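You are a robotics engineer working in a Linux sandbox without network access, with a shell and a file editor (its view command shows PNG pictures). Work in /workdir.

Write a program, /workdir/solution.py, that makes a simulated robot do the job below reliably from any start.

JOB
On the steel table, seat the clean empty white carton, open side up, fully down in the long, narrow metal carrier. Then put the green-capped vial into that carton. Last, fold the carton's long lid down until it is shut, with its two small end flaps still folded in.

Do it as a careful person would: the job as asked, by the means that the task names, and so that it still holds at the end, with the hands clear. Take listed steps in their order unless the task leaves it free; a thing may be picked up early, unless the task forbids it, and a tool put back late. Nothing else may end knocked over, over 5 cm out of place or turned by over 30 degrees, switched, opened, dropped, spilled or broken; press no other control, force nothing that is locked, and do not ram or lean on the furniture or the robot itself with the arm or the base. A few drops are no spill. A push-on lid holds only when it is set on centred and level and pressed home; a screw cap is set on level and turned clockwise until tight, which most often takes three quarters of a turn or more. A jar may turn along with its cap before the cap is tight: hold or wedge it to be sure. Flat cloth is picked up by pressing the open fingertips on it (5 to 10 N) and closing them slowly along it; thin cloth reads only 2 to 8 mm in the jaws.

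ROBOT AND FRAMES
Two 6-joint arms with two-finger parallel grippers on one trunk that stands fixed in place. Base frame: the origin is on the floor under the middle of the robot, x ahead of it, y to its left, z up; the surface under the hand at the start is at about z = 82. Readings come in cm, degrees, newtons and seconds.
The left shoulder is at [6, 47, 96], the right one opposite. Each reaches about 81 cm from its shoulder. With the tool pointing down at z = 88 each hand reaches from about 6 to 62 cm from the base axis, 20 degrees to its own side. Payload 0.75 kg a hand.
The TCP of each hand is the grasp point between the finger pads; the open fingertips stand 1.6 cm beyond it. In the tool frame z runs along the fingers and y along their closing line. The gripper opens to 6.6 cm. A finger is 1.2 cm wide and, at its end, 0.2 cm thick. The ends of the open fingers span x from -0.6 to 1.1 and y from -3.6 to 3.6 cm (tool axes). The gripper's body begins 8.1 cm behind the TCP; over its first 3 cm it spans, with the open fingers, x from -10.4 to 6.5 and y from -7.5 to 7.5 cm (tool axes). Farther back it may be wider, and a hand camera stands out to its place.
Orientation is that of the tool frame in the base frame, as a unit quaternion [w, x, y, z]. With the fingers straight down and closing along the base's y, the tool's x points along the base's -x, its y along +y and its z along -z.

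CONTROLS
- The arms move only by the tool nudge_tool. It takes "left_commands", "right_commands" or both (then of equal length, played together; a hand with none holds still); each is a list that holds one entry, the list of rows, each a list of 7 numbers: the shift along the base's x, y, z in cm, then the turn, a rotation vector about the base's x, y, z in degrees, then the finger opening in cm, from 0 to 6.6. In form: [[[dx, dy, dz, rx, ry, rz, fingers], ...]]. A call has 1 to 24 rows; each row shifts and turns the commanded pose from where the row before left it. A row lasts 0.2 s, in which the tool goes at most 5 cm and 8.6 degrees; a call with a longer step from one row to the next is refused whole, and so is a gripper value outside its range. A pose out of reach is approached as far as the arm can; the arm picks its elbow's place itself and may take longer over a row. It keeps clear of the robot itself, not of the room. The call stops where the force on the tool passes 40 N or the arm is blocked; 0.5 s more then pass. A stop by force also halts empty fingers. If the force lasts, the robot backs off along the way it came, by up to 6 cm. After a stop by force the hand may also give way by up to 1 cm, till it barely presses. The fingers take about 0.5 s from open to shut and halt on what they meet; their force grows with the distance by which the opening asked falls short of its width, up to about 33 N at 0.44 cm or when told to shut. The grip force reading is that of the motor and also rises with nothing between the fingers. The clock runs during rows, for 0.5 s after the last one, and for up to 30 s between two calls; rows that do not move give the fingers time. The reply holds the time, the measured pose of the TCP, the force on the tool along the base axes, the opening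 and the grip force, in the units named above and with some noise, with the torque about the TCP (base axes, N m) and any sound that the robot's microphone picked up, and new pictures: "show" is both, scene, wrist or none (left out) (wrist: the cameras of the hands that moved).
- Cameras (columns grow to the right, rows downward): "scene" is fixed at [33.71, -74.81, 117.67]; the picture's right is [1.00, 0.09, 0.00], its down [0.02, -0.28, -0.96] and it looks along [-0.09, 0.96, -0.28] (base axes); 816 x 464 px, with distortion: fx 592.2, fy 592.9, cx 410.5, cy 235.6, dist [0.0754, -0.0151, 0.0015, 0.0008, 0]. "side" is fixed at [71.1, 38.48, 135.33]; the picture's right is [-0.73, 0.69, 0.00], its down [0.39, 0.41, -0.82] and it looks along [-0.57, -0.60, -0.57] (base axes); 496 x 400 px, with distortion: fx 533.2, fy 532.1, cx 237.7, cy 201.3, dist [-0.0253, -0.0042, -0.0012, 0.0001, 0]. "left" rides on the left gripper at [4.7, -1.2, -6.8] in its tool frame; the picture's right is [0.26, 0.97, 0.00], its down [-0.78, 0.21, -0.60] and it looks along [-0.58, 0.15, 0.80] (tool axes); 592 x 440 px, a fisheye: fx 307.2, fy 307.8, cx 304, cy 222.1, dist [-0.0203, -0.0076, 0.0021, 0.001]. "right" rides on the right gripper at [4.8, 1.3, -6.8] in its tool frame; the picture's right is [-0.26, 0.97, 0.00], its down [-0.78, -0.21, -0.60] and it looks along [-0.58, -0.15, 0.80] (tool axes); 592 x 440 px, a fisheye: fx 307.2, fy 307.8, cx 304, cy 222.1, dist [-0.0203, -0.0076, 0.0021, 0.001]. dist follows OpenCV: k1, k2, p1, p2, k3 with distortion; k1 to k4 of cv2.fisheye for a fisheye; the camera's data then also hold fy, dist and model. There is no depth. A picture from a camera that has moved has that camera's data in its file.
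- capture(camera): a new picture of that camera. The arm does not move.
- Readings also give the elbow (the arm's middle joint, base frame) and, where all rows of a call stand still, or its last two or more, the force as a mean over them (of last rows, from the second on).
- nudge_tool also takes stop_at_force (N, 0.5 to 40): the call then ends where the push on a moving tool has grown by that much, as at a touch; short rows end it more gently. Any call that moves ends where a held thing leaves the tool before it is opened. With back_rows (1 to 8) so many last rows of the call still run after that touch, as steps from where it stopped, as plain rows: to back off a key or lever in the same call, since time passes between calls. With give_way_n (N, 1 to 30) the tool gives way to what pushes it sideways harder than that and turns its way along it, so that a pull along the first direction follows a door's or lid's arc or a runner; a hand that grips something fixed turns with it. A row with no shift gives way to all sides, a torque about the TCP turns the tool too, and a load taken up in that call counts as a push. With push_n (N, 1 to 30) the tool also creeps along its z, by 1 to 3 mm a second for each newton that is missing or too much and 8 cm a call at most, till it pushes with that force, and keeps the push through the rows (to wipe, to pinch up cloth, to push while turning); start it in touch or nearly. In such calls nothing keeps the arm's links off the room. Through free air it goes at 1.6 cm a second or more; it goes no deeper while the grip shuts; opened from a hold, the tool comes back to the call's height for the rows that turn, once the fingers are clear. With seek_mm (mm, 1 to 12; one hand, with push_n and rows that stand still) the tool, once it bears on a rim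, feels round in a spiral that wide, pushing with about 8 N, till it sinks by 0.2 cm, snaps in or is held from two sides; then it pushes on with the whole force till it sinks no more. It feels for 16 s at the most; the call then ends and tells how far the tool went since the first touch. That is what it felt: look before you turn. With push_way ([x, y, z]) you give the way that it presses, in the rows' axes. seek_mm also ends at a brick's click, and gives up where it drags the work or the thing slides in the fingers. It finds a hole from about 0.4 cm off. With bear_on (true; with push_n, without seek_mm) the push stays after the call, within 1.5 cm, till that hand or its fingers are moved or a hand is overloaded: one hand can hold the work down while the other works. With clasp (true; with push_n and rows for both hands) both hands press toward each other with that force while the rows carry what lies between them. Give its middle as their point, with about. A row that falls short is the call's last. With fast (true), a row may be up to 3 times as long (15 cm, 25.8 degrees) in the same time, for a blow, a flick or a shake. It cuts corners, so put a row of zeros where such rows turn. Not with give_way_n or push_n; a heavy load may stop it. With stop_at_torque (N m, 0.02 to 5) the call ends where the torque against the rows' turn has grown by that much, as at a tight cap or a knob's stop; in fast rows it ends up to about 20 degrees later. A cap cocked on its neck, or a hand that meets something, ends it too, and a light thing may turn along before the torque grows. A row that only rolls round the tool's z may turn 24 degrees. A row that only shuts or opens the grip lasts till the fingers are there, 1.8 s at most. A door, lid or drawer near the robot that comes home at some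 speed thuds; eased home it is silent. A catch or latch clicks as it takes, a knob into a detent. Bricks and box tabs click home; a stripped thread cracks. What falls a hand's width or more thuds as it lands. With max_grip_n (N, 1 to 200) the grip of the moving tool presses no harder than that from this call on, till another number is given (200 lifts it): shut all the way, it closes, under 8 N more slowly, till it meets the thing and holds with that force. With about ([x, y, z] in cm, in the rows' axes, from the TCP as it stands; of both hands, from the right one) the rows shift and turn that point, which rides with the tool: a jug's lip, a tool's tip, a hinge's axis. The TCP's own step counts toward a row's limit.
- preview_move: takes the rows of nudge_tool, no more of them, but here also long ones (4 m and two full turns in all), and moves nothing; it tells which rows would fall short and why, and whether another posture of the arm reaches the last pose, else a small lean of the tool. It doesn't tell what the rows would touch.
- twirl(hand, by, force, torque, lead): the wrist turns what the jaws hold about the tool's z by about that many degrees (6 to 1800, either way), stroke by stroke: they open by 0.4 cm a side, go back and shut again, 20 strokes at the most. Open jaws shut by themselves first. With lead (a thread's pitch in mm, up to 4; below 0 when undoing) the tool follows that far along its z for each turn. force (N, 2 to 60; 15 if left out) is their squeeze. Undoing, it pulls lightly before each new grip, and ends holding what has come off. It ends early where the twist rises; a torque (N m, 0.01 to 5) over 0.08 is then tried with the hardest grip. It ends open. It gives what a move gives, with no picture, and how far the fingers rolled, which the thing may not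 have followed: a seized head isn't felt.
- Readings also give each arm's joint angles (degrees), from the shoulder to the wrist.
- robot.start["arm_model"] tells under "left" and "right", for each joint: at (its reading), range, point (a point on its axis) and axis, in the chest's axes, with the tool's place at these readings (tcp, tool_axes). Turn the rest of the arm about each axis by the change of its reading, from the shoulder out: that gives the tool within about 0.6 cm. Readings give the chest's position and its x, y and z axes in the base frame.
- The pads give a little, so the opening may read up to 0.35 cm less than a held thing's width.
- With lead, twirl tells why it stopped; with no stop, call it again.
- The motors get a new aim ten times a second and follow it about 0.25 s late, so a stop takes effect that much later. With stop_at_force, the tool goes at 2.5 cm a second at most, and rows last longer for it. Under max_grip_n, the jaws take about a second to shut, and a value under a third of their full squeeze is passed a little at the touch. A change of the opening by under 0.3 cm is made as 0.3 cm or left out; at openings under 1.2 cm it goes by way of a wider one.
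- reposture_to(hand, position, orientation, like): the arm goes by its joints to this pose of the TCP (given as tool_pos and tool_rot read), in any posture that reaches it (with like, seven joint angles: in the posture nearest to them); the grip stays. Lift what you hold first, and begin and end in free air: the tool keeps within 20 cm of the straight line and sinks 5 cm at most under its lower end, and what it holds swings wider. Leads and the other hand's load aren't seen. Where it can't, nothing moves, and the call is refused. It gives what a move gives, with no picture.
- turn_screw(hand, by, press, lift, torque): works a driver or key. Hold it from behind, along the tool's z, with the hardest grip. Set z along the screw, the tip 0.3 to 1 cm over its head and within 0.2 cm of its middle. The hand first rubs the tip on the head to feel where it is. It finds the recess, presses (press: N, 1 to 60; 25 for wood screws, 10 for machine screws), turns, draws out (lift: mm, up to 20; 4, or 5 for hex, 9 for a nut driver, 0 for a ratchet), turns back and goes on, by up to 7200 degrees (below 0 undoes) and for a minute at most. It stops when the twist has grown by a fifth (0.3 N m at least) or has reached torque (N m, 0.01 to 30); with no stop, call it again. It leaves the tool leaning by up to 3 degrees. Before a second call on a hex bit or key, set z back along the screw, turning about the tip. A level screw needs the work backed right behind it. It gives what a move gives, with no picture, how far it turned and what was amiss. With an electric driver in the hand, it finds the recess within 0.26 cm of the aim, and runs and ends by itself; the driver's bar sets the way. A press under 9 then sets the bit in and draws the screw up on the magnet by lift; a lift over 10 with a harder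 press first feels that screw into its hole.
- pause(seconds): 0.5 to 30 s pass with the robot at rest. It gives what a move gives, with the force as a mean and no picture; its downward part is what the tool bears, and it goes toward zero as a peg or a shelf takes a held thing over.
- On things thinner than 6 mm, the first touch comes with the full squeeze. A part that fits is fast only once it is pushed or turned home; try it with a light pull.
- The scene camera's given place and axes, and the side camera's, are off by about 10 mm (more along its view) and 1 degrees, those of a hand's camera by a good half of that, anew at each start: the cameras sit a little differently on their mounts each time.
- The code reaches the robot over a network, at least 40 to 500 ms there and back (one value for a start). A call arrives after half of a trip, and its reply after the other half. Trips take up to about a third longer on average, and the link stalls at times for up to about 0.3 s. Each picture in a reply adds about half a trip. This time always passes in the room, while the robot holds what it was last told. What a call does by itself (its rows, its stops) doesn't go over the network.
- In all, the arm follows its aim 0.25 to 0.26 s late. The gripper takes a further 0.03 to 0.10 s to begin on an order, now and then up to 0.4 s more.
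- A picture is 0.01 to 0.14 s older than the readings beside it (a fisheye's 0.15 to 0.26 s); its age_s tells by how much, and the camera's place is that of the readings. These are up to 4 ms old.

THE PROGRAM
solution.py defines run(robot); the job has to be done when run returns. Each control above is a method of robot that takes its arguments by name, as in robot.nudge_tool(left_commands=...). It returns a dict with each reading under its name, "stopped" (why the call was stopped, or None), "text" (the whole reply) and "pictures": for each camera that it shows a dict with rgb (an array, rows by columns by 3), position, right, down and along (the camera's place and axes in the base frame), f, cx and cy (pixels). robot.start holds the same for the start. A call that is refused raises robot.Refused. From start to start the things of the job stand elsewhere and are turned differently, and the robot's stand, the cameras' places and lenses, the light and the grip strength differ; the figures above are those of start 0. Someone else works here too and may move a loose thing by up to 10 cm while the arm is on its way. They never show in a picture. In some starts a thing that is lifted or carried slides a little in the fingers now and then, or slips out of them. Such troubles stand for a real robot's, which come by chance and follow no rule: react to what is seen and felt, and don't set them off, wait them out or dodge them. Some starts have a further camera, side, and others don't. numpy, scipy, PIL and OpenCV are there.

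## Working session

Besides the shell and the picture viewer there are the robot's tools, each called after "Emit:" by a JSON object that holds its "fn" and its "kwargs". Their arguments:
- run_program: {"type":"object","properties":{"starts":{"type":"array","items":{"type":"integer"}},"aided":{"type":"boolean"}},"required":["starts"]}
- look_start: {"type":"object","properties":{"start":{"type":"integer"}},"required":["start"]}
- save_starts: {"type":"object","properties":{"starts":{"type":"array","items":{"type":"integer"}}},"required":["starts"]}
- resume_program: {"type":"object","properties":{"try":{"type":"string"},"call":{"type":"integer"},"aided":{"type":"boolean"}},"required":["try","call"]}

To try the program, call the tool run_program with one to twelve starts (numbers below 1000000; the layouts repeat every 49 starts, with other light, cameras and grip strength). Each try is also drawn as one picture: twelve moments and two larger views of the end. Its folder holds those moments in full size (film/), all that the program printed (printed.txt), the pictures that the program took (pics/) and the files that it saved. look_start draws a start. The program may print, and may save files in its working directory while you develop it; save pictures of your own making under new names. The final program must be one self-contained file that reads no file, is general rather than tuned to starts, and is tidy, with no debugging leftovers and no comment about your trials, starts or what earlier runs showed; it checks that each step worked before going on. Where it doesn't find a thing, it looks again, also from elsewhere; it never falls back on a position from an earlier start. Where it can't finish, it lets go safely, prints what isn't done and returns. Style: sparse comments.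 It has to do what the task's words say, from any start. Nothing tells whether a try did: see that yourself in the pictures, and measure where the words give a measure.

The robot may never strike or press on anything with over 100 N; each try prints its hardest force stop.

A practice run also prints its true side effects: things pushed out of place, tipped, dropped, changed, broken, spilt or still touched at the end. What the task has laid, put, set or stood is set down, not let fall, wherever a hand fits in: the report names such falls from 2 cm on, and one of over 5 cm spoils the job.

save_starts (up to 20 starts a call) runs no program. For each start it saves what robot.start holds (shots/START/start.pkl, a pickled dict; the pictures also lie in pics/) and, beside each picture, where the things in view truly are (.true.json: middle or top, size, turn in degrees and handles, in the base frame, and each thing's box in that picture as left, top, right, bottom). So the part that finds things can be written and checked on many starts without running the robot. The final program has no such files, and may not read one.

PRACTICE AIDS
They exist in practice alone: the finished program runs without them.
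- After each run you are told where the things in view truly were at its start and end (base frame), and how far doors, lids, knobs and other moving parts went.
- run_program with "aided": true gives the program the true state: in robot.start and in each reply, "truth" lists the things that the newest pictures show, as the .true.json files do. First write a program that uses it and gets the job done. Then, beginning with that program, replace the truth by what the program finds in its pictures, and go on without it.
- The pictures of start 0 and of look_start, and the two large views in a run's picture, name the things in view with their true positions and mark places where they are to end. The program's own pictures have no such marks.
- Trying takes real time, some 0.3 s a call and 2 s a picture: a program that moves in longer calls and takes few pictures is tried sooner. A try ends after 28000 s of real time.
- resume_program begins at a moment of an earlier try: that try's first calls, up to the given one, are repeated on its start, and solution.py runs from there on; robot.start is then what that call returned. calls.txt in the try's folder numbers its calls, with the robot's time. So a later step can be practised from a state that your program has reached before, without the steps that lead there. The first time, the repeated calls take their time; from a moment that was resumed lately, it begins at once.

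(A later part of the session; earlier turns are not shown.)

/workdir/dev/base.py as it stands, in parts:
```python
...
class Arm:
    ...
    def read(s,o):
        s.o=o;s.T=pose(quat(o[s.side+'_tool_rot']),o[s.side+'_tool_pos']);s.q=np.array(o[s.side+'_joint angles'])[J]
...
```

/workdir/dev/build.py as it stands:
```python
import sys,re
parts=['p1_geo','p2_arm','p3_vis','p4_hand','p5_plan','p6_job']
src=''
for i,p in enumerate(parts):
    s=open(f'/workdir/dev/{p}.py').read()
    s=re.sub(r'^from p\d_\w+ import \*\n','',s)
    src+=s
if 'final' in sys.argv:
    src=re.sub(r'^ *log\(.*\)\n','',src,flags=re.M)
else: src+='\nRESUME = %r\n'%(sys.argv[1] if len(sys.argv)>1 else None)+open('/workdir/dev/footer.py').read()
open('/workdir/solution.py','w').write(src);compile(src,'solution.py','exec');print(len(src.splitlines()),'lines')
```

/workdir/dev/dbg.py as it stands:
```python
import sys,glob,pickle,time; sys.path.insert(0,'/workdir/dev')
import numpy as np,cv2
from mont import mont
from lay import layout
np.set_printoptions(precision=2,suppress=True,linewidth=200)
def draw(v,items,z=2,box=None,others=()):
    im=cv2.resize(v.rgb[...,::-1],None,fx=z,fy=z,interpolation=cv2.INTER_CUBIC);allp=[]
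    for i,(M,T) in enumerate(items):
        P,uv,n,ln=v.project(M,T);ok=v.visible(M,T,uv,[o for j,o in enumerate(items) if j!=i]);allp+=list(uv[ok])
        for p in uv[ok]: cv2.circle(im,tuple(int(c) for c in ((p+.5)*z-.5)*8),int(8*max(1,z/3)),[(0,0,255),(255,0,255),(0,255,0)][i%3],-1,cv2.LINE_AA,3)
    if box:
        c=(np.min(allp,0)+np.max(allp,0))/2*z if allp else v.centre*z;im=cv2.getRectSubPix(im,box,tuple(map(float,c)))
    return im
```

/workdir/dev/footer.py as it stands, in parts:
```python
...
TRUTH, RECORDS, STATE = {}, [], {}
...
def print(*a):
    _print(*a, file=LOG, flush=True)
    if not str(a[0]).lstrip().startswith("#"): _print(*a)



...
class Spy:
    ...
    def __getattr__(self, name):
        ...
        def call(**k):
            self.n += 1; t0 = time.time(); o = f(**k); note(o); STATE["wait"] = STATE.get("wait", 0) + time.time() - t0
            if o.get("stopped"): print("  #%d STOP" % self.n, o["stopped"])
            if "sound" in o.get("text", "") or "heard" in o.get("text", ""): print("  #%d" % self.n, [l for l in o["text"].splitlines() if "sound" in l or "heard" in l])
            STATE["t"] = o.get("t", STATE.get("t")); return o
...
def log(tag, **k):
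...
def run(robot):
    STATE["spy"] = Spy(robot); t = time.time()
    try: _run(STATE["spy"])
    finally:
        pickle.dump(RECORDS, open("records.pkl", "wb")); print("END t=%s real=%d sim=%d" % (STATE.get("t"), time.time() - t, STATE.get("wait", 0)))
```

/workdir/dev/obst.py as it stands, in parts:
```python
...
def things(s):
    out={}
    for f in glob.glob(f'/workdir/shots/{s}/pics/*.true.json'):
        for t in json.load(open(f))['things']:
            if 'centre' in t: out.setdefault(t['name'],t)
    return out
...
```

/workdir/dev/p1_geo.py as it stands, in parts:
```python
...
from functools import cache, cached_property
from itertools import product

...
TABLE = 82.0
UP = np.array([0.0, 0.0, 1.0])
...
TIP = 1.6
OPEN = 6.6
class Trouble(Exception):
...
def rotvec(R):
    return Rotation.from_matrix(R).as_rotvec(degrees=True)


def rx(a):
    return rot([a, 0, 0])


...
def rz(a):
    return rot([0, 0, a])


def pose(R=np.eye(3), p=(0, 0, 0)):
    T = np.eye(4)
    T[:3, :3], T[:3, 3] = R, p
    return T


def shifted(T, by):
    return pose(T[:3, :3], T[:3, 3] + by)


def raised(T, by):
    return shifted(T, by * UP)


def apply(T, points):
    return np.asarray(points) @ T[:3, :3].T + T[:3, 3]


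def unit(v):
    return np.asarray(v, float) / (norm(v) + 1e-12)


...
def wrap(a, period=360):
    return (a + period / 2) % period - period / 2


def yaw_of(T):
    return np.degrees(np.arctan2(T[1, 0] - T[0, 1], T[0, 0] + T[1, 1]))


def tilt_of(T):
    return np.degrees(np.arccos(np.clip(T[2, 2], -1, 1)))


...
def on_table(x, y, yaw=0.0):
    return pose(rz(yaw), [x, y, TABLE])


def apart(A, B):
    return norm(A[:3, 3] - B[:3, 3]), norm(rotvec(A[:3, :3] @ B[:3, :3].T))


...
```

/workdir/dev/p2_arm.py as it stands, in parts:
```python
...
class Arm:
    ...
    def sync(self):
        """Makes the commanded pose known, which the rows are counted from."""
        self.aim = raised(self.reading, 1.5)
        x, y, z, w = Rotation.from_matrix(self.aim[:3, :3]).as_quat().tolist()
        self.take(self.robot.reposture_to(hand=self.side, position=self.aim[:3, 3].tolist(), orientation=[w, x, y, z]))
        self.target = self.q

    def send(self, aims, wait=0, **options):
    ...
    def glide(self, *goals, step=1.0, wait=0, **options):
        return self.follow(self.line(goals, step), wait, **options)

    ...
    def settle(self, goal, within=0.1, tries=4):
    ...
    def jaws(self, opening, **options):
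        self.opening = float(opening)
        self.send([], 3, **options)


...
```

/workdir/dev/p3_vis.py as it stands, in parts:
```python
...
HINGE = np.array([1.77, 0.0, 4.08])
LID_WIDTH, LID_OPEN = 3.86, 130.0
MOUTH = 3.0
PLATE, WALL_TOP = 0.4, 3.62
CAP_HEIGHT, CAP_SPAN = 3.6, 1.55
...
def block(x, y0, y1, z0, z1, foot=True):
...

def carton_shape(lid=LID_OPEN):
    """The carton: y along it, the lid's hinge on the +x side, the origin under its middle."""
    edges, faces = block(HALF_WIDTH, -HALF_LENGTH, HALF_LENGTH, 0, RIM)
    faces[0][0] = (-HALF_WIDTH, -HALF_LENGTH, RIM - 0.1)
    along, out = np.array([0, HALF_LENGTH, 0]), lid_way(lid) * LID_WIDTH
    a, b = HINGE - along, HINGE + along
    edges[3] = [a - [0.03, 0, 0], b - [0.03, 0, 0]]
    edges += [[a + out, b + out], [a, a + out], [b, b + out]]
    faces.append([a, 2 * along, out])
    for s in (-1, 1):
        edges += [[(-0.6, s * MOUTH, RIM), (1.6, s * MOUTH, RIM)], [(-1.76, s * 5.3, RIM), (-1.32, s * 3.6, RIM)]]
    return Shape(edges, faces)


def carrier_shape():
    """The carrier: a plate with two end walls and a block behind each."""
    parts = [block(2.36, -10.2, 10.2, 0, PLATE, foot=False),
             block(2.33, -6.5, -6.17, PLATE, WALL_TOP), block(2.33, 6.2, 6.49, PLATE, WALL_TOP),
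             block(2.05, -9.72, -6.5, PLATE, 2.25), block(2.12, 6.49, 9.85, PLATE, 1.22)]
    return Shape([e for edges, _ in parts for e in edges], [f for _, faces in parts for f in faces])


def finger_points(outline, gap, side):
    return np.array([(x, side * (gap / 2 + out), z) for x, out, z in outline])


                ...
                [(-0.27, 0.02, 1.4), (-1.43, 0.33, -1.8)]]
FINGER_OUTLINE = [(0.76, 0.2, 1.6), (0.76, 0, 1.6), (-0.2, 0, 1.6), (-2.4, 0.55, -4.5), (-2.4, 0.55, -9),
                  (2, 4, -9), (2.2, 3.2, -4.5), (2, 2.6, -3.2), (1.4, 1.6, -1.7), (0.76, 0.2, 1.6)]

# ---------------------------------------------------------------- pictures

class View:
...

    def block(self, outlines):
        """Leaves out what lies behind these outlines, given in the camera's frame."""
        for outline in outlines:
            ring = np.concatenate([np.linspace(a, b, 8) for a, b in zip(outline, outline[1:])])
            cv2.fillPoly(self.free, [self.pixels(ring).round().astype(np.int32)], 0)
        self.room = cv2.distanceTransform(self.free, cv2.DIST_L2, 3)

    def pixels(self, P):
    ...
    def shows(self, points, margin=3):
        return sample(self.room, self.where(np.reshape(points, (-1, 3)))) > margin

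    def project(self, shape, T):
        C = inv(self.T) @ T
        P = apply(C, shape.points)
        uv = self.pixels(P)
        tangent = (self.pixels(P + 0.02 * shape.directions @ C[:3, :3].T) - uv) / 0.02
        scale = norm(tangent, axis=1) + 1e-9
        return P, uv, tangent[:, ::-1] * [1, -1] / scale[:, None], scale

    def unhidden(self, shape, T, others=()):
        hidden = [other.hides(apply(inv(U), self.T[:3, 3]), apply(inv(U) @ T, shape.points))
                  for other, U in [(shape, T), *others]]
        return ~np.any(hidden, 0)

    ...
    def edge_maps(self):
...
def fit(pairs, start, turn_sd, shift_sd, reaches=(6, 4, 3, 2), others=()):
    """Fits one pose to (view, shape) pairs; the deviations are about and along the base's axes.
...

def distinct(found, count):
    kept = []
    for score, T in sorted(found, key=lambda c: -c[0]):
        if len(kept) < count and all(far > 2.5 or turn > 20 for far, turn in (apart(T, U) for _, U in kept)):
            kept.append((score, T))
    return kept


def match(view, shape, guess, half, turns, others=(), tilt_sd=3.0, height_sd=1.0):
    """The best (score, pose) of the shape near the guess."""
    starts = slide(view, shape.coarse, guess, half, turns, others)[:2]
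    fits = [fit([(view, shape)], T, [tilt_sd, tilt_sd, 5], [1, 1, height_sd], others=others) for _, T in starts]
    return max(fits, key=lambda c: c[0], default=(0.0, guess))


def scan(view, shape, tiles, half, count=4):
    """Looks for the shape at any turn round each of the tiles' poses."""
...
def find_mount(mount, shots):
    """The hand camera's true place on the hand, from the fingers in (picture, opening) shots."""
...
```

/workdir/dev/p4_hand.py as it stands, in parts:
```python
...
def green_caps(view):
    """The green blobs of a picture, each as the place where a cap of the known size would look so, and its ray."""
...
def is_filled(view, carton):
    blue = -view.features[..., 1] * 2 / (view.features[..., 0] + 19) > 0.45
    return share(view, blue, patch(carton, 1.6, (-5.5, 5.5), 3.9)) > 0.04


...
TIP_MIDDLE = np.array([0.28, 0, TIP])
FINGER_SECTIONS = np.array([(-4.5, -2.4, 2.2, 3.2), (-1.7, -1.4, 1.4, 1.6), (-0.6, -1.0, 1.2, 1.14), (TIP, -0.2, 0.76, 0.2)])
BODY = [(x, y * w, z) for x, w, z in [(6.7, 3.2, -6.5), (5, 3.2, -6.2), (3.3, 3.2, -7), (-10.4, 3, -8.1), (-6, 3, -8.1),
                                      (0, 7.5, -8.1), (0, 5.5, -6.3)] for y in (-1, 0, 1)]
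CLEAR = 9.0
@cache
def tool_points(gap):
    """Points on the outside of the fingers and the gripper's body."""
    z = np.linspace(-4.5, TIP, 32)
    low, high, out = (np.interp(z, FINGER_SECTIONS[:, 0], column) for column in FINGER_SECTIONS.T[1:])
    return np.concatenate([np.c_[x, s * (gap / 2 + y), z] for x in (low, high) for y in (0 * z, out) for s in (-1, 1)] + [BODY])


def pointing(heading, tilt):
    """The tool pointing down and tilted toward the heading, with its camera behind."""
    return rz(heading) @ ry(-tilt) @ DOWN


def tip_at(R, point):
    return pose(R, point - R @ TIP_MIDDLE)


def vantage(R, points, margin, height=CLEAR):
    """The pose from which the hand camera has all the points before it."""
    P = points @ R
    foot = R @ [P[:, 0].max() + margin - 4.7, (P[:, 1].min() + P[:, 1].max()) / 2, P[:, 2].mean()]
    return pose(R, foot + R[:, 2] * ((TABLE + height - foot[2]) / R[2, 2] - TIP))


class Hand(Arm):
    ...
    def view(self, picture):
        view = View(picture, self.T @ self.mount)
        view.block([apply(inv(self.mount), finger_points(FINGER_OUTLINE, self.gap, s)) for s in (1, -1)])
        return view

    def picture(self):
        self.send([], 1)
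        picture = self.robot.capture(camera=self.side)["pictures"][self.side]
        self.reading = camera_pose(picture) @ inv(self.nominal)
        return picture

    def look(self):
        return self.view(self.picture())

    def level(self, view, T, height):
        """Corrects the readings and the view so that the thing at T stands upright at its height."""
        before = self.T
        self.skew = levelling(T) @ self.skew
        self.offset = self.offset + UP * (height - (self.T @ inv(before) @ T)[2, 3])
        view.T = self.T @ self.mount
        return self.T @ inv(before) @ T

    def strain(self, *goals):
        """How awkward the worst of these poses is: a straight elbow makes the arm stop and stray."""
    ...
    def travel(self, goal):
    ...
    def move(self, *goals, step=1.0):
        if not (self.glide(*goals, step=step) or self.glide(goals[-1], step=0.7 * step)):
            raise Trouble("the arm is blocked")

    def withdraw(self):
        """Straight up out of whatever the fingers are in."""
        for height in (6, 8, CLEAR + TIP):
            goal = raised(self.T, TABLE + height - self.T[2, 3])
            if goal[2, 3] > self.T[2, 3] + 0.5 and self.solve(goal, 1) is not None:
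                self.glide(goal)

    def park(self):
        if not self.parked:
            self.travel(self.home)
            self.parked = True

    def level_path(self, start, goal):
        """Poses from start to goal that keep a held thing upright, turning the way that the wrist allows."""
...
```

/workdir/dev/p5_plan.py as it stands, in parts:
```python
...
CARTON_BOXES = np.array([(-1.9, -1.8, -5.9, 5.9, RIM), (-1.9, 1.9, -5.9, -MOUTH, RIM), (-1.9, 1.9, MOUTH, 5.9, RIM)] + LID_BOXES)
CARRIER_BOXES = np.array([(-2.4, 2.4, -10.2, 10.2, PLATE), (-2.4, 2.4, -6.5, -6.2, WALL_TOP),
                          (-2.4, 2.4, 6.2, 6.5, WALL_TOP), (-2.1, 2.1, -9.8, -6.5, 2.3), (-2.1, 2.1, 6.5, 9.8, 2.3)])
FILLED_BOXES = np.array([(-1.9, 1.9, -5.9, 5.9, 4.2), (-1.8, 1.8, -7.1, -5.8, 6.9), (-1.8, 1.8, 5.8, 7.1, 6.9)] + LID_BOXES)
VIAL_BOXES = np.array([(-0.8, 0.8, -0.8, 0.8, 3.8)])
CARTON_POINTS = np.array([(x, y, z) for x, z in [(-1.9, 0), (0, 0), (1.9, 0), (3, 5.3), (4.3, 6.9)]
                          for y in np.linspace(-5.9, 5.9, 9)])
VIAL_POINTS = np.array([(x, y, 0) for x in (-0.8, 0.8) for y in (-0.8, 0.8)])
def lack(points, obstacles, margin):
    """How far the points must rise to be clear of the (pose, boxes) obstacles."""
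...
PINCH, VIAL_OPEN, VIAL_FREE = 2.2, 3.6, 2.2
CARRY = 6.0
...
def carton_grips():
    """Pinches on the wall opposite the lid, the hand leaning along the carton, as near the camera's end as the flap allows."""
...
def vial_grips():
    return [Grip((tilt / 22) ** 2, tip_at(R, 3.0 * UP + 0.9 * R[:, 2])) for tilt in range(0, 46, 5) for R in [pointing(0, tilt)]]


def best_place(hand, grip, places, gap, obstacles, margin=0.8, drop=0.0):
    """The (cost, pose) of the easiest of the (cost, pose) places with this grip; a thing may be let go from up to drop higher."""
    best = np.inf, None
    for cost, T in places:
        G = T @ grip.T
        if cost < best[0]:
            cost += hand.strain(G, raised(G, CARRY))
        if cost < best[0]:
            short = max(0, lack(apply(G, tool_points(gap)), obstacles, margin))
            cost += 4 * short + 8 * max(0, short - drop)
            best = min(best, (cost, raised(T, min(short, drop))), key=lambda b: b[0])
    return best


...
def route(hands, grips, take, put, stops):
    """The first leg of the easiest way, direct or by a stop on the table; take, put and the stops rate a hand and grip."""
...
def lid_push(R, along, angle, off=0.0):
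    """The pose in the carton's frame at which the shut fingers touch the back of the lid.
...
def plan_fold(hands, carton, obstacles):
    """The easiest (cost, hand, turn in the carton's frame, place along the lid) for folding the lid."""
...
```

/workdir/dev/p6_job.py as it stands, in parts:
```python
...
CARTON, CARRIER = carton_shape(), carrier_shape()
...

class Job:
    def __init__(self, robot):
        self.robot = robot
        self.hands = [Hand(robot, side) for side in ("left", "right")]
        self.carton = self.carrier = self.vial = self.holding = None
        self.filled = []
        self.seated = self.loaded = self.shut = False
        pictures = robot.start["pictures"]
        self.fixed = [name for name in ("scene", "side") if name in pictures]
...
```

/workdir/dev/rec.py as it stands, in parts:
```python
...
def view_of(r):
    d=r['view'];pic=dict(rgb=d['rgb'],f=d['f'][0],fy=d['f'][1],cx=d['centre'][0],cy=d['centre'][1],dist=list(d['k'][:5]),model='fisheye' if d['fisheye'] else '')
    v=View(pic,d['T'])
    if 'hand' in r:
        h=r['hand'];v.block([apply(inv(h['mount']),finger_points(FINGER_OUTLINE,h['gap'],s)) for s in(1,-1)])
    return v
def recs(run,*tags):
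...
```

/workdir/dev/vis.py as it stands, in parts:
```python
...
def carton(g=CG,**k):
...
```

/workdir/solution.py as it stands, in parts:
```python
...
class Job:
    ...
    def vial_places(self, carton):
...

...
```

View /workdir/view/a.png

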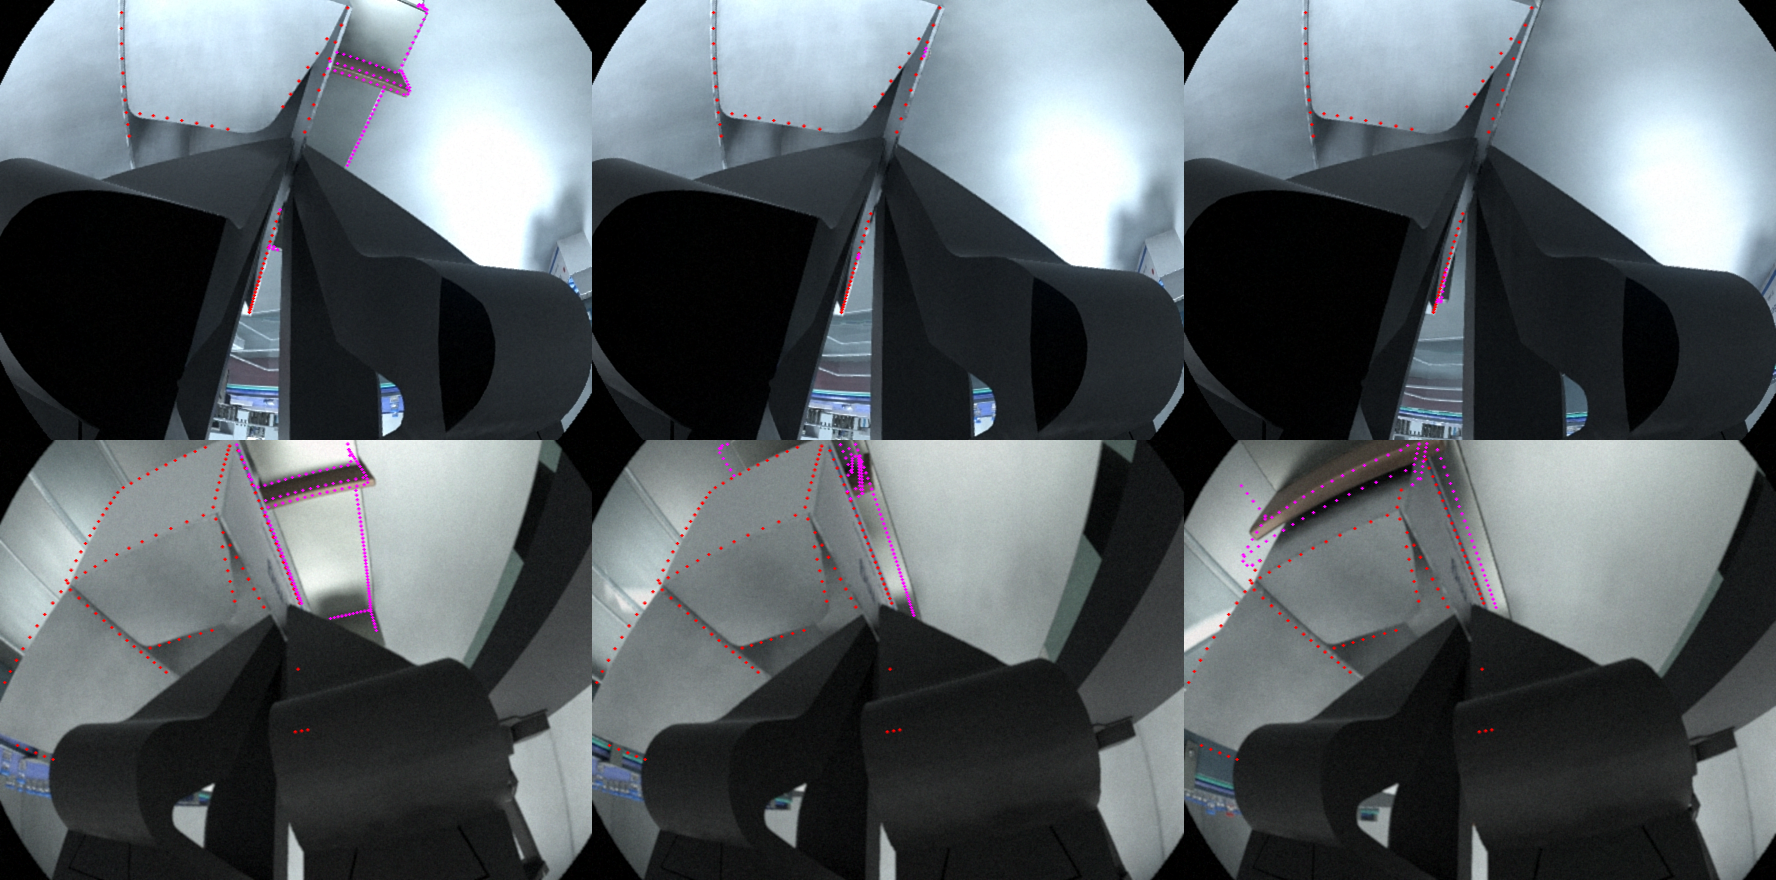

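```bash
cd /workdir; python - <<'E'
p='dev/p3_vis.py';s=open(p).read()
i=s.index('FINGER_OUTLINE = ');j=s.index('# ---------------------------------------------------------------- pictures')
s=s[:i].rstrip()+'\n\n\n'+s[j:]
s=s.replace('''        """Leaves out what lies behind these outlines, given in the camera's frame."""
        for outline in outlines:
            ring = np.concatenate([np.linspace(a, b, 8) for a, b in zip(outline, outline[1:])])
            cv2.fillPoly(self.free, [self.pixels(ring).round().astype(np.int32)], 0)
''','''        """Leaves out what lies behind these clumps of points, given in the camera's frame."""
        for clump in clumps:
            cv2.fillConvexPoly(self.free, cv2.convexHull(self.pixels(clump).round().astype(np.int32)), 0)
''').replace('def block(self, outlines)','def block(self, clumps)')
s=s.replace('''def distinct(''','''def rate(view, shape, poses):
    """How well the picture's edges bear out each of these like poses."""
    maps, T = view.edge_maps(), poses[len(poses) // 2]
    _, _, normal, scale = view.project(shape, T)
    seen = view.unhidden(shape, T)
    C = inv(view.T) @ poses
    uv = view.pixels(shape.points[seen] @ C[:, :3, :3].transpose(0, 2, 1) + C[:, None, :3, 3]) + 0.5
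    u, v = np.clip(uv, 0, [view.w - 1, view.h - 1]).astype(np.int32).transpose(2, 0, 1)
    bins = np.round(np.arctan2(normal[seen, 1], normal[seen, 0]) / np.pi * 12).astype(np.int32) % 12
    return maps[bins, v, u] @ np.minimum(1, scale[seen] * 0.06)


def distinct(''')
open(p,'w').write(s)
p='dev/p4_hand.py';s=open(p).read()
s=s.replace('''        view.block([apply(inv(self.mount), finger_points(FINGER_OUTLINE, self.gap, s)) for s in (1, -1)])
''','''        view.block([apply(inv(self.mount), clump) for clump in finger_clumps(self.gap)])
''')
s=s.replace('''FINGER_SECTIONS = np.array([(-4.5, -2.4, 2.2, 3.2), (-1.7, -1.4, 1.4, 1.6), (-0.6, -1.0, 1.2, 1.14), (TIP, -0.2, 0.76, 0.2)])
''','''# Cuts through a finger in the tool's frame: z, x from, x to, and how far its two faces lie out from the opening.
FINGER_CUTS = np.array([(-8, -2.4, 2.2, 0.5, 4.2), (-4.5, -2.4, 2.2, 0.5, 3.6), (-3.2, -1.9, 2.0, 0.3, 2.9),
                        (-1.7, -1.4, 1.4, 0.1, 1.6), (-0.6, -1.0, 1.2, 0, 1.14), (TIP, -0.2, 0.76, 0, 0.2)])
''')
i=s.index('@cache\ndef tool_points');j=s.index('def pointing')
s=s[:i]+'''def finger_corners(gap, z):
    low, high, inner, outer = (np.interp(z, FINGER_CUTS[:, 0], column) for column in FINGER_CUTS.T[1:])
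    return np.array([[np.c_[x, s * (gap / 2 + y), z] for x in (low, high) for y in (inner, outer)] for s in (-1, 1)])


def finger_clumps(gap):
    corners = finger_corners(gap, np.linspace(-7, TIP, 16))
    return [finger[:, i:i + 2].reshape(-1, 3) for finger in corners for i in range(15)]


@cache
def tool_points(gap):
    """Points on the fingers and the gripper's body."""
    return np.concatenate([finger_corners(gap, np.linspace(-4.5, TIP, 32)).reshape(-1, 3), BODY])


'''+s[j:]
open(p,'w').write(s)
p='dev/p6_job.py';s=open(p).read()
s=s.replace('''class Job:''','''def held_pose(view, carton):
    """The carton's pose in a pinch, in which it can slide and pitch only in the plane of its wall."""
    view.T = inv(carton) @ view.T

    def refine(T):
        return fit([(view, CARTON)], T, [4, 0.7, 0.7], [0.06, 0.4, 0.4], (10, 7, 4, 3))
    score, T = refine(np.eye(4))
    if score < 0.7:
        pivot = pose(p=3 * UP)
        turns = [pivot @ pose(rx(a)) @ inv(pivot) for a in np.arange(-20, 21, 2)]
        poses = np.array([shifted(U, [0, y, z]) for U in turns for y in np.arange(-1.5, 1.51, 0.1) for z in np.arange(-1.2, 1.21, 0.12)])
        best = [refine(poses[i]) for i in np.argsort(-rate(view, CARTON.coarse, poses))[:30:6]]
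        score, T = max([(score + 0.05, T)] + best, key=lambda c: c[0])
    view.T = carton @ view.T
    return score, carton @ T


class Job:''')
open(p,'w').write(s)
p='dev/rec.py';s=open(p).read()
s=s.replace("v.block([apply(inv(h['mount']),finger_points(FINGER_OUTLINE,h['gap'],s)) for s in(1,-1)])","v.block([apply(inv(h['mount']),c) for c in finger_clumps(h['gap'])])")
open(p,'w').write(s)
E
cat > dev/t9.py <<'E'
from rec import *
rng=np.random.default_rng(0)
for run in sys.argv[1:]:
    for r in recs(run,'held')[-1:]+recs(run,'hover')[:1]:
        v=view_of(r);C=r['hand']['T']@inv(r['grip']);t=time.time()
        sc,T=held_pose(v,C);D=inv(C)@T
        print(run,r['tag'],round(sc,2),D[:3,3],rotvec(D[:3,:3]).round(1),round(time.time()-t,2),end=' :')
        for i in range(6):
            P=C@pose(p=3*UP)@pose(rx(rng.uniform(-12,12)),[0,*rng.uniform(-.8,.8,2)])@pose(p=-3*UP)
            s2,U=held_pose(v,P);D=inv(T)@U;print(f' [{s2:.2f} {norm(D[:3,3]):.2f} {rotvec(D[:3,:3])[0]:.0f}]',end='')
        print()
E
cd dev; python t9.py 017_start3 017_start0
```

```text
017_start3 held 0.79 [-0.   -0.03 -0.02] [-1.  -0.2  0.1] 0.01 : [0.79 0.05 -1] [0.79 0.03 -0] [0.74 0.29 3] [0.79 0.02 -0] [0.79 0.02 -0] [0.75 0.18 -2]
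017_start3 hover 0.79 [0.01 0.02 0.04] [-0.3 -0.2 -0. ] 0.01 : [0.79 0.03 0] [0.73 0.25 -3] [0.79 0.03 0] [0.79 0.02 -0] [0.79 0.02 0] [0.79 0.04 0]
017_start0 held 0.68 [-0.02  0.08  0.05] [-0.   0.4 -0.6] 0.51 : [0.63 0.00 0] [0.68 0.00 -0] [0.63 0.00 -0] [0.63 0.00 -0] [0.63 0.00 0] [0.63 0.01 0]
017_start0 hover 0.68 [-0.01 -0.   -0.23] [-1.7  0.4 -0.7] 0.46 : [0.63 0.00 -0] [0.63 0.00 -0] [0.63 0.00 -0] [0.63 0.00 -0] [0.63 0.00 -0] [0.63 0.00 -0]
```

```bash
cd /workdir; python - <<'E'
p='dev/p3_vis.py';s=open(p).read()
s=s.replace('def carton_shape(lid=LID_OPEN):','@cache\ndef carton_shape(lid=LID_OPEN):').replace("LID_WIDTH, LID_OPEN = 3.86, 130.0","LID_WIDTH, LID_OPEN = 3.86, 130")
open(p,'w').write(s)
E
cat > dev/p6_job.py <<'E'
from p5_plan import *


# ---------------------------------------------------------------- finding things

CARTON, CARRIER = carton_shape(LID_OPEN), carrier_shape()
TILES = [on_table(x, y) for x in range(23, 64, 10) for y in range(-25, 26, 10)]


def grounded(view, T):
    """The pose turned about the camera till it stands on the table."""
    eye = view.T[:3, 3]
    ray = T[:3, 3] - eye
    return on_table(*(eye[:2] + unit(ray[:2]) * np.sqrt(max(1, ray @ ray - (eye[2] - TABLE) ** 2))), yaw_of(T))


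def alike(A, B):
    return norm(A[:2, 3] - B[:2, 3]) < 4.5 and abs(wrap(yaw_of(A) - yaw_of(B), 180)) < 15


def round_about(T):
    return [on_table(T[0, 3] + x, T[1, 3] + y) for x in (-9, 0, 9) for y in (-9, 0, 9)]


def held_pose(view, carton):
    """The (score, pose) of the carton in a pinch, in which it can slide and pitch only in the plane of its wall."""
    view.T = inv(carton) @ view.T

    def refine(T):
        return fit([(view, CARTON)], T, [4, 0.7, 0.7], [0.06, 0.4, 0.4], (10, 7, 4, 3))
    score, T = refine(np.eye(4))
    if score < 0.7:
        pivot = pose(p=3 * UP)
        turns = [pivot @ pose(rx(a)) @ inv(pivot) for a in np.arange(-20, 21, 2)]
        poses = np.array([shifted(U, [0, y, z]) for U in turns
                          for y in np.arange(-1.5, 1.51, 0.1) for z in np.arange(-1.2, 1.21, 0.12)])
        best = [refine(poses[i]) for i in np.argsort(-rate(view, CARTON.coarse, poses))[:30:6]]
        score, T = max([(score + 0.05, T)] + best, key=lambda c: c[0])
    view.T = carton @ view.T
    return score, carton @ T


def lid_angle(view, carton, others):
    scores = {a: fit([(view, carton_shape(a))], carton, [0.5] * 3, [0.1] * 3, (3, 2), others)[0] for a in range(0, 166, 5)}
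    log("lids", scores=np.array(list(scores.values())))
    return max(scores, key=scores.get)


class Scene:
    """What is known of the things on the table, and the looks that tell it."""

    def __init__(self, robot):
        self.robot = robot
        self.hands = [Hand(robot, side) for side in ("left", "right")]
        self.carton = self.carrier = self.vial = None
        self.lid = LID_OPEN
        self.filled = []
        pictures = robot.start["pictures"]
        self.fixed = [name for name in ("scene", "side") if name in pictures]
        self.first_views = [View(pictures[name]) for name in self.fixed] + [h.view(pictures[h.side]) for h in self.hands]

    def get_ready(self):
        for hand in self.hands:
            hand.sync()
            hand.park()
            if hand.mount_score < 0.85:
                shots = [(self.robot.start["pictures"][hand.side], self.robot.start[hand.side + "_opening"])]
                hand.mount, hand.mount_score = find_mount(hand.nominal, shots + [(hand.picture(), hand.gap)])
        self.carrier, self.carton = (next(iter(self.sightings(self.first_views, shape, TILES)), None) for shape in (CARRIER, CARTON))
        self.vial = next(iter(self.caps(self.first_views)), None)

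    def use(self, hand):
        for other in self.hands:
            if other is not hand:
                other.park()
        return hand

    def fixed_views(self):
        return [View(self.robot.capture(camera=name)["pictures"][name]) for name in self.fixed]

    def overviews(self):
        """Sets of pictures of the table, each from somewhere else."""
        self.use(None)
        yield self.fixed_views()
        for x, y in [(28, 12), (28, -12), (40, 16), (40, -12), (16, 2)]:
            hand = self.use(self.hands[int(y < 0)])
            hand.travel(pose(pointing(hand.heading(np.array([x, y])) / 3, 10), [x, y, TABLE + 22]))
            yield [hand.look()]

    def look_at(self, points, along=None, margin=2.5):
        """Takes a picture of the points with the hand that gets there best."""
        best = np.inf, None, None
        for hand, tilt in product(self.hands, (0, 10, 20, 30, 45)):
            for heading in hand.heading(points.mean(0)) + np.arange(-90, 91, 15):
                G = vantage(pointing(heading, tilt), points, margin, 12)
                askew = 0 if along is None else np.sin(np.radians(heading - along)) ** 2
                cost = hand.strain(G) + (tilt / 20) ** 2 + 2 * askew + 0.7 * hand.parked
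                best = min(best, (cost, hand, G), key=lambda b: b[0])
        _, hand, G = best
        if hand is None:
            return None, None
        self.use(hand).travel(G)
        return hand, hand.look()

    def sightings(self, views, shape, tiles):
        found = []
        for view in views:
            for score, T in scan(view, shape, tiles, 5.5):
                if shape is not CARRIER and score > 0.55 and is_filled(view, T):
                    self.note_filled(grounded(view, T))
                elif score > 0.5:
                    found.append((score, grounded(view, T)))
        found = [(score, T) for score, T in found if not any(alike(T, F) for F in self.filled)]
        pooled = [(sum((s - 0.45) ** 2 for s, U in found if alike(T, U)) + score / 100, T) for score, T in found]
        kept = []
        for _, T in sorted(pooled, key=lambda c: -c[0]):
            if not any(alike(T, U) for U in kept):
                kept.append(T)
        return kept

    def note_filled(self, T, close=False):
        if close:
            self.filled = [F for F in self.filled if not alike(F, T)]
        if not any(alike(F, T) for F in self.filled):
            self.filled.append(T)

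    def check_filled(self, view):
        for F in self.filled:
            if view.shows(apply(F, CARTON.points)).mean() > 0.7:
                score, T = match(view, CARTON, F, 3.5, range(-9, 10, 3), tilt_sd=1.5, height_sd=0.4)
                if score > 0.55 and is_filled(view, T):
                    self.note_filled(on_table(*T[:2, 3], yaw_of(T)), close=True)

    def in_carrier(self):
        """Whether the carton is in or on the carrier, seated or not."""
        if self.carton is None or self.carrier is None:
            return False
        x, y, _ = np.abs(apply(inv(self.carrier) @ self.carton, CARTON_POINTS[:27])).T
        return bool(((x < 1.8) & (y < 9.5)).any())

    def seat_error(self):
        """How far the carton is off the carrier's middle line; infinite unless it is flat down between the walls."""
        T = inv(self.carrier) @ self.carton
        x, y, z = T[:3, 3]
        flat = abs(y) < 0.7 and abs(z - PLATE) < 0.45 and tilt_of(T) < 4
        return abs(x) + 0.1 * abs(wrap(yaw_of(T), 180)) if flat else np.inf

    def beside(self, shape):
        other, T = (carton_shape(self.lid), self.carton) if shape is CARRIER else (CARRIER, self.carrier)
        return [] if T is None else [(other, T)]

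    def recognise(self, view, shape, guesses, half=3.0, turn=9):
        """The pose of the thing if it is near one of the guesses."""
        others = self.beside(shape)
        score, T = max((match(view, shape, guess, half, range(-turn, turn + 1, 3), others) for guess in guesses), key=lambda c: c[0])
        score, T = max((score, T), match(view, shape, T, 1.0, (0,), others), key=lambda c: c[0])
        log("recognise", view=view, shape=shape, T=T, score=score, guess=guesses[0])
        if score < (0.52 if shape is CARRIER else 0.6) or view.shows(apply(T, shape.points)).mean() < 0.55:
            return None
        if shape is not CARRIER and is_filled(view, T):
            return self.note_filled(grounded(view, T), close=True)
        return T

    def study(self, hand, view, shape):
        """Finds the thing anew in a view of all of it, and trues the hand's readings on what stands flat on the table."""
        together = self.in_carrier()
        if shape is CARRIER or together:
            T = self.recognise(view, CARRIER, [self.carrier])
            if T is None:
                return False
            T = hand.level(view, T, TABLE)
            if together:
                self.carton = T @ inv(self.carrier) @ self.carton
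            self.carrier = T
        if shape is not CARRIER:
            guesses = [self.carton]
            if together:
                flat = on_table(*self.carton[:2, 3], yaw_of(self.carton))
                guesses += [flat @ pose(rx(a), [0, 0, PLATE + abs(a) / 10]) for a in (-16, -8, 0, 8, 16)]
            T = self.recognise(view, shape, guesses)
            if T is None:
                return False
            self.carton = T if together else hand.level(view, T, TABLE)
        self.check_filled(view)
        return True

    def outline(self, shape):
        """The points that a view of the thing has to hold."""
        carrier = [apply(self.carrier, CARRIER.points)] if shape is CARRIER or self.in_carrier() else []
        return np.concatenate(carrier + ([] if shape is CARRIER else [apply(self.carton, shape.points)]))

    def locate(self, name):
        """Looks closely at the likeliest places of the carton or the carrier till one bears out."""
        shape = CARRIER if name == "carrier" else carton_shape(self.lid)
        last = getattr(self, name)
        elsewhere = (T for views in self.overviews() for T in self.sightings(views, shape, TILES)[:2])
        for guess in chain([] if last is None else [last], elsewhere):
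            for _ in range(2):
                setattr(self, name, guess)
                hand, view = self.look_at(self.outline(shape), yaw_of(guess) + 90)
                if hand is None:
                    break
                if self.study(hand, view, shape):
                    return
                guess = next(iter(self.sightings([view], shape, round_about(guess))), None)
                if guess is None:
                    break
        setattr(self, name, last)
        raise Trouble("the %s isn't found" % name)

    def sight(self, hand, R, shape):
        """Looks at a thing with the hand turned as it will be for the work, which cancels the arm's errors."""
        hand.opening = OPEN
        self.use(hand).travel(vantage(R, self.outline(shape), 1.0))
        view = hand.look()
        if not self.study(hand, view, shape):
            raise Trouble("a thing is no longer where it was")
        return view

    def refine(self, view, shape, guess, half=0.9, least=0.45):
        """The pose from a close view of a part of the thing."""
        score, T = match(view, shape, guess, half, (-2, 0, 2), self.beside(shape), 0.7, 0.25)
        log("refine", view=view, shape=shape, T=T, score=score, guess=guess)
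        if score < least:
            raise Trouble("a thing is no longer where it was")
        return T

    def caps(self, views):
        found = []
        for view in views:
            eye = view.T[:3, 3]
            for (point, ray), height in product(green_caps(view), (CAP_HEIGHT, 0.8)):
                far = (TABLE + height - eye[2]) / ray[2]
                odd = abs(np.log(norm(point - eye) / abs(far)))
                x, y, _ = eye + far * ray
                if far > 0 and odd < 0.35 and 12 < x < 70 and abs(y) < 42:
                    found.append((-odd - 0.1 * (height < 1) - far / 500, on_table(x, y)))
        return [T for _, T in distinct(found, 3)]

    def cap_near(self, view, guess, within):
        points = [p for p, _ in green_caps(view) if norm(p[:2] - guess[:2, 3]) < within and -1 < p[2] - TABLE < 6.5]
        cap = min(points, key=lambda p: norm(p[:2] - guess[:2, 3]), default=None)
        log("vial", view=view, cap=cap)
        return cap

    def locate_vial(self):
        elsewhere = (T for views in self.overviews() for T in self.caps(views))
        for guess in chain([] if self.vial is None else [self.vial], elsewhere):
            hand, view = self.look_at(apply(guess, VIAL_POINTS), margin=5)
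            cap = hand and self.cap_near(view, guess, 14)
            if cap is not None:
                self.vial = on_table(*cap[:2])
                return
        raise Trouble("the vial isn't found")

    def obstacles(self, *names):
        boxes = {"carton": CARTON_BOXES, "carrier": CARRIER_BOXES, "vial": VIAL_BOXES}
        known = [(getattr(self, name), boxes[name]) for name in names]
        return [(F, FILLED_BOXES) for F in self.filled] + [(T, b) for T, b in known if T is not None]

    def free_spots(self, points, yaws, obstacles):
        """Places on the table among the known things."""
        near = min(T[0, 3] for T in (self.carton, self.carrier, self.vial) if T is not None)
        for x, y, yaw in product(np.arange(near, near + 17, 3), range(-9, 16, 3), yaws):
            T = on_table(x, y, yaw)
            P = apply(T, points)
            if P[:, 0].min() > near - 2.5 and lack(P, obstacles, 2.0) <= 0:
                yield T


# ---------------------------------------------------------------- the job

class Job(Scene):
    def __init__(self, robot):
        super().__init__(robot)
        self.holding = None
        self.seated = self.loaded = self.shut = False

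    def carry(self, hand, goal, points, obstacles):
        """Lifts the held points clear of all on the way and takes them level to over the goal."""
        outline = np.concatenate([points, tool_points(0.0)])
        ends = [raised(T, TABLE + CARRY - apply(T, points)[:, 2].min()) for T in (hand.T, goal)]
        more = max(0, 0.7 + max(lack(apply(T, outline), obstacles, 1.2) for T in hand.level_path(*ends)))
        hand.move(*hand.level_path(*(raised(T, more) for T in ends)), step=1.5)

    def release(self, hand, opening):
        hand.jaws(opening)
        self.holding = None
        hand.move(raised(hand.T, 3), step=0.7)
        hand.withdraw()
        hand.opening = OPEN

    # -- the carton

    def plan_carton(self):
        around = self.obstacles("carrier", "vial")
        seats = []
        for end in (0, 180):
            T = self.carrier @ pose(rz(end), PLATE * UP)
            later = self.obstacles("carrier")
            load = min(grip.cost + best_place(self.hands[1], grip, vial_places(T)[:24], VIAL_FREE, later + [(T, CARTON_BOXES)], 0.3, 1.5)[0]
                       for grip in vial_grips()[::3])
            seats.append((min(plan_fold(self.hands, T, later)[0], 30) + min(load, 10), T))
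        easiest = min(cost for cost, _ in seats)

        def at(places):
            return lambda hand, grip: best_place(hand, grip, places, PINCH, around)
        return route(self.hands, carton_grips(), at([(0, self.carton)]), at([(cost - easiest, T) for cost, T in seats]),
                     lambda: (at([(0, T)]) for T in self.free_spots(CARTON_POINTS, range(0, 360, 20), around)))

    def pinch(self, hand, grip):
        """Takes the carton by its wall; returns the hand's pose in the carton's frame."""
        self.sight(hand, (self.carton @ grip)[:3, :3], CARTON)
        hand.opening = PINCH
        over = raised(self.carton @ grip, 3.2)
        hand.move(raised(over, 3), over)
        self.carton = self.refine(hand.look(), CARTON, self.carton)
        G = self.carton @ grip
        hand.move(raised(G, 2.4), G, step=0.6)
        hand.settle(G, 0.15, 2)
        if apart(hand.T, G)[0] > 0.6:
            raise Trouble("the fingers didn't get into the carton")
        hand.jaws(0, max_grip_n=200)
        self.holding = hand
        felt = inv(self.carton) @ hand.T
        return pose(grip[:3, :3], [grip[0, 3], *felt[1:3, 3]])

    def check_pinch(self, hand, view, grip):
        """The hand's pose in the carton's frame as it is now."""
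        expected = hand.T @ inv(grip)
        score, T = held_pose(view, expected)
        far, turn = apart(T, expected)
        log("held", view=view, hand=hand, grip=grip, score=score, slip=np.r_[(inv(expected) @ T)[1:3, 3], turn])
        if score < 0.45:
            raise Trouble("the carton isn't in the hand")
        return inv(T) @ hand.T if far > 0.3 or turn > 3 else grip

    def insert(self, hand, grip, seat):
        """Lowers the near end past its wall, moves up to that wall and brings the far end down."""
        near = np.sign(grip[1, 0])

        def at(shift, height, pitch):
            return seat @ pose(rx(-near * pitch), [0, near * shift, height]) @ grip
        hand.move(at(-0.6, 5, 7))
        hand.settle(at(-0.6, 5, 7), 0.15, 2)
        hand.move(at(-0.6, 3.2, 7), at(0.45, 3.2, 7), at(0.35, 2, 0), at(0.2, 0.7, 0), step=0.4)
        hand.settle(at(0.15, 0.7, 0), 0.1, 2)
        hand.move(at(0.15, -0.35, 0), step=0.3)
        log("inserted", hand=hand, err=(inv(seat) @ hand.T @ inv(grip))[:3, 3])

    def seat_carton(self):
        self.locate("carrier")
        self.locate("carton")
        if self.seat_error() < 1.0:
            self.seated = True
            return
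        leg, direct = self.plan_carton()
        log("leg", leg=leg, direct=direct)
        hand, target = self.use(leg.hand), leg.target
        if direct:
            end = inv(self.carrier) @ target
            self.sight(hand, (target @ leg.grip)[:3, :3], CARRIER)
            if not self.in_carrier():
                over = self.carrier @ end @ leg.grip
                hand.move(raised(over, 6), raised(over, 4.5))
                self.carrier = self.refine(hand.look(), CARRIER, self.carrier)
            carrier, target, trued = self.carrier, self.carrier @ end, (hand.skew, hand.offset)
        grip = self.pinch(hand, leg.grip)
        hand.move(raised(hand.T, 3))
        grip = self.check_pinch(hand, hand.look(), grip)
        around, points = self.obstacles("carrier", "vial"), apply(inv(grip), CARTON_POINTS)
        if not direct:
            self.carry(hand, target @ grip, points, around)
            grip = self.check_pinch(hand, hand.look(), grip)
            hand.move(raised(target @ grip, 1.5))
            hand.move(raised(target @ grip, -0.4), step=0.4)
            self.carton = target
            return self.release(hand, 1.6)
        hand.skew, hand.offset = trued
        self.carry(hand, target @ pose(p=[3.5, 4 * np.sign(grip[1, 0]), 0]) @ grip, points, around)
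        view = hand.look()
        grip = self.check_pinch(hand, view, grip)
        self.carton = hand.T @ inv(grip)
        self.carrier = self.refine(view, CARRIER, carrier, 2.0, 0.4)
        if apart(self.carrier, carrier)[0] > 0.8:
            target = self.carrier @ end
        hand.move(raised(target @ grip, self.carton[2, 3] - target[2, 3]))
        self.insert(hand, grip, target)
        self.check_pinch(hand, hand.look(), grip)
        self.carton, self.carrier = target, target @ inv(end)
        self.release(hand, 1.6)
        self.sight(hand, (target @ leg.grip)[:3, :3], CARTON)
        log("seat", error=self.seat_error(), rel=(inv(self.carrier) @ self.carton)[:3, 3])
        self.seated = self.seat_error() < 1.0

    # -- the vial

    def plan_vial(self):
        around, places = self.obstacles("carton", "carrier"), vial_places(self.carton)

        def at(T):
            turns = [(0, T @ pose(rz(turn))) for turn in range(0, 360, 15)]
            return lambda hand, grip: best_place(hand, grip, turns, VIAL_OPEN, around)
        return route(self.hands, vial_grips(), at(self.vial),
                     lambda hand, grip: best_place(hand, grip, places, VIAL_FREE, around, 0.3, 1.5),
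                     lambda: (at(T) for T in self.free_spots(VIAL_POINTS, [0], around)))

    def grasp_vial(self, hand, grip):
        hand.opening = VIAL_OPEN
        for height in (5.5, 3.2):
            G = self.vial @ grip
            back = shifted(G, height * (UP - G[:3, 2]) / 2)
            if height > 4:
                hand.travel(raised(back, TABLE + CLEAR + TIP - back[2, 3]))
            hand.move(back)
            cap = self.cap_near(hand.look(), self.vial, 4)
            if cap is None:
                raise Trouble("the vial is no longer where it was")
            hand.offset = hand.offset + UP * (TABLE + CAP_HEIGHT - cap[2])
            self.vial = pose(self.vial[:3, :3], [*cap[:2], TABLE])
        G = self.vial @ grip
        hand.move(shifted(G, -2.2 * G[:3, 2]), G, step=0.6)
        hand.settle(G, 0.15, 2)
        hand.jaws(0, max_grip_n=12)
        hand.send([], 2)
        if not 1.1 < hand.gap < 1.9:
            raise Trouble("the vial was missed")
        self.holding = hand

    def check_vial(self, hand, view, grip):
        cap = [apply(inv(hand.T @ inv(grip)), p) for p, _ in green_caps(view)]
        log("heldvial", view=view, hand=hand, grip=grip, cap=min(cap, key=norm, default=None))
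        if hand.gap < 1.0:
            self.holding = None
            raise Trouble("the vial slipped out")

    def load_vial(self):
        self.locate_vial()
        leg, direct = self.plan_vial()
        log("leg", leg=leg, direct=direct)
        hand, target, grip = self.use(leg.hand), leg.target, leg.grip
        if direct:
            place = inv(self.carton) @ target
            self.sight(hand, (target @ grip)[:3, :3], CARTON)
            target, trued = self.carton @ place, (hand.skew, hand.offset)
        self.vial = leg.source
        self.grasp_vial(hand, grip)
        hand.move(raised(hand.T, 3))
        self.check_vial(hand, hand.look(), grip)
        if direct:
            hand.skew, hand.offset = trued
        self.carry(hand, target @ grip, apply(inv(grip), VIAL_POINTS), self.obstacles("carrier", "carton"))
        view = hand.look()
        self.check_vial(hand, view, grip)
        if direct:
            self.carton = self.refine(view, CARTON, self.carton, 1.2)
            target = self.carton @ place
        G = target @ grip
        over = raised(G, 4.4 if direct else 1.5)
        hand.move(over)
        hand.settle(over, 0.1, 3)
        hand.move(G if direct else raised(G, -0.1), step=0.5)
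        log("lowered", hand=hand, err=(inv(target) @ hand.T @ inv(grip))[:3, 3])
        self.vial = target
        self.release(hand, VIAL_FREE if direct else VIAL_OPEN)
        if direct:
            view = self.sight(hand, G[:3, :3], CARTON)
            self.cap_near(view, self.carton, 8)
            self.loaded = True

    # -- the lid

    def squeeze(self, hand, R, along, middle):
        """Stands the lid up between the fingers, so that nothing shoves the carton, and centres the carton."""
        def at(x, z):
            return self.carton @ tip_at(R, [x, along, z])
        hand.move(at(1.8, 4.7), at(0.9, 4.7), at(0.9, 3.0), step=0.7)
        log("astride", hand=hand, err=(inv(at(0.9, 3.0) @ inv(hand.T) @ self.carton) @ self.carton)[:3, 3])
        for gap in (5.9, 5.3, 4.7):
            hand.opening = gap
            hand.move(at(gap / 2 - 2.3 + middle * (5.9 - gap) / 1.2, 3.0), step=0.25)
        hand.settle(at(middle, 3.0), 0.08, 3)
        hand.jaws(4.1)
        log("squeezed", view=hand.look(), middle=middle, at=apply(inv(self.carton) @ hand.T, TIP_MIDDLE))
        hand.jaws(5.2)
        self.carton = self.carton @ pose(p=[middle, 0, 0])
        hand.move(at(0.3, 8.8))

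    def fold_lid(self):
        _, hand, R, along = plan_fold(self.hands, self.carton, self.obstacles("carrier"))
        if hand is None:
            raise Trouble("the lid is out of reach")
        self.sight(hand, self.carton[:3, :3] @ R, CARTON)
        middle = (inv(self.carton) @ self.carrier)[0, 3]
        hand.move(self.carton @ tip_at(R, [1.8, along, 8.5]))
        self.carton = self.refine(hand.look(), CARTON, self.carton)
        self.squeeze(hand, R, along, middle)
        hand.opening = 0.0
        C = self.carton
        start = C @ shifted(lid_push(R, along, 105), [0.7, 0, 0])
        hand.move(raised(start, 1.8))
        hand.move(start)
        hand.move(*[C @ lid_push(R, along, a) for a in range(105, 15, -10)], step=0.4)
        hand.move(C @ lid_push(R, along, 10), C @ lid_push(R, along, 0), C @ lid_push(R, along, 0, -0.4), step=0.1)
        hand.move(raised(hand.T, 3))
        hand.withdraw()
        self.lid = 0
        view = self.sight(hand, C[:3, :3] @ R, carton_shape(0))
        self.lid = lid_angle(view, self.carton, self.beside(CARTON))
        log("shut", lid=self.lid, error=self.seat_error(), rel=(inv(self.carrier) @ self.carton)[:3, 3])
        self.shut = True

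    def let_go(self):
        for hand in self.hands:
            if self.holding is hand:
                hand.jaws(2.2)
                self.holding = None
            if not hand.parked:
                hand.withdraw()
                hand.opening = OPEN


def run(robot):
    job = Job(robot)
    job.get_ready()
    for _ in range(10):
        try:
            if not job.seated:
                job.seat_carton()
            elif not job.loaded:
                job.load_vial()
            elif not job.shut:
                job.fold_lid()
            else:
                break
        except Trouble as trouble:
            print("Trying again:", trouble)
            job.let_go()
    job.use(None)
E
python - <<'E'
p='/workdir/dev/p5_plan.py';s=open(p).read()
s=s.replace('''def best_place(''','''def vial_places(carton):
    return [(0.3 * abs(y) + abs(x), carton @ pose(rz(turn), [x, y, 0.35]))
            for x, y in [(0, 0), (0.4, 0), (0, 1.5), (0, -1.5)] for turn in range(0, 360, 15)]


def best_place(''')
open(p,'w').write(s)
p='/workdir/dev/p1_geo.py';s=open(p).read()
s=s.replace('import product','import chain, product');open(p,'w').write(s)
p='/workdir/dev/p4_hand.py';s=open(p).read()
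s=s.replace('''        if not (self.glide(*goals, step=step) or self.glide(goals[-1], step=0.7 * step)):
            raise Trouble("the arm is blocked")''','''        if not self.glide(*goals, step=step):
            raise Trouble("the arm was stopped: %s" % self.reply["stopped"])''')
open(p,'w').write(s)
p='/workdir/dev/footer.py';s=open(p).read()
s=s.replace('''            if o.get("stopped"): print("  #%d STOP" % self.n, o["stopped"])''','''            if o.get("stopped"): print("STOP %d" % self.n, o["stopped"], [(h.side, h.q.round(), h.T[:3, 3].round(1)) for h in STATE["job"].hands if not h.parked])''')
s=s.replace('''        pickle.dump(RECORDS,''','''        if "C" in TRUTH and "K" in TRUTH: print("final rel", (inv(TRUTH["K"]) @ TRUTH["C"])[:3, 3], "lid", TRUTH.get("lid"), "vial tilt", TRUTH.get("vt"))
        pickle.dump(RECORDS,''')
s=s.replace('''print("END t=%s real=%d sim=%d" % (STATE.get("t"), time.time() - t, STATE.get("wait", 0)))''','pass')
open(p,'w').write(s)
E
python dev/build.py
```

```text
1530 lines
```

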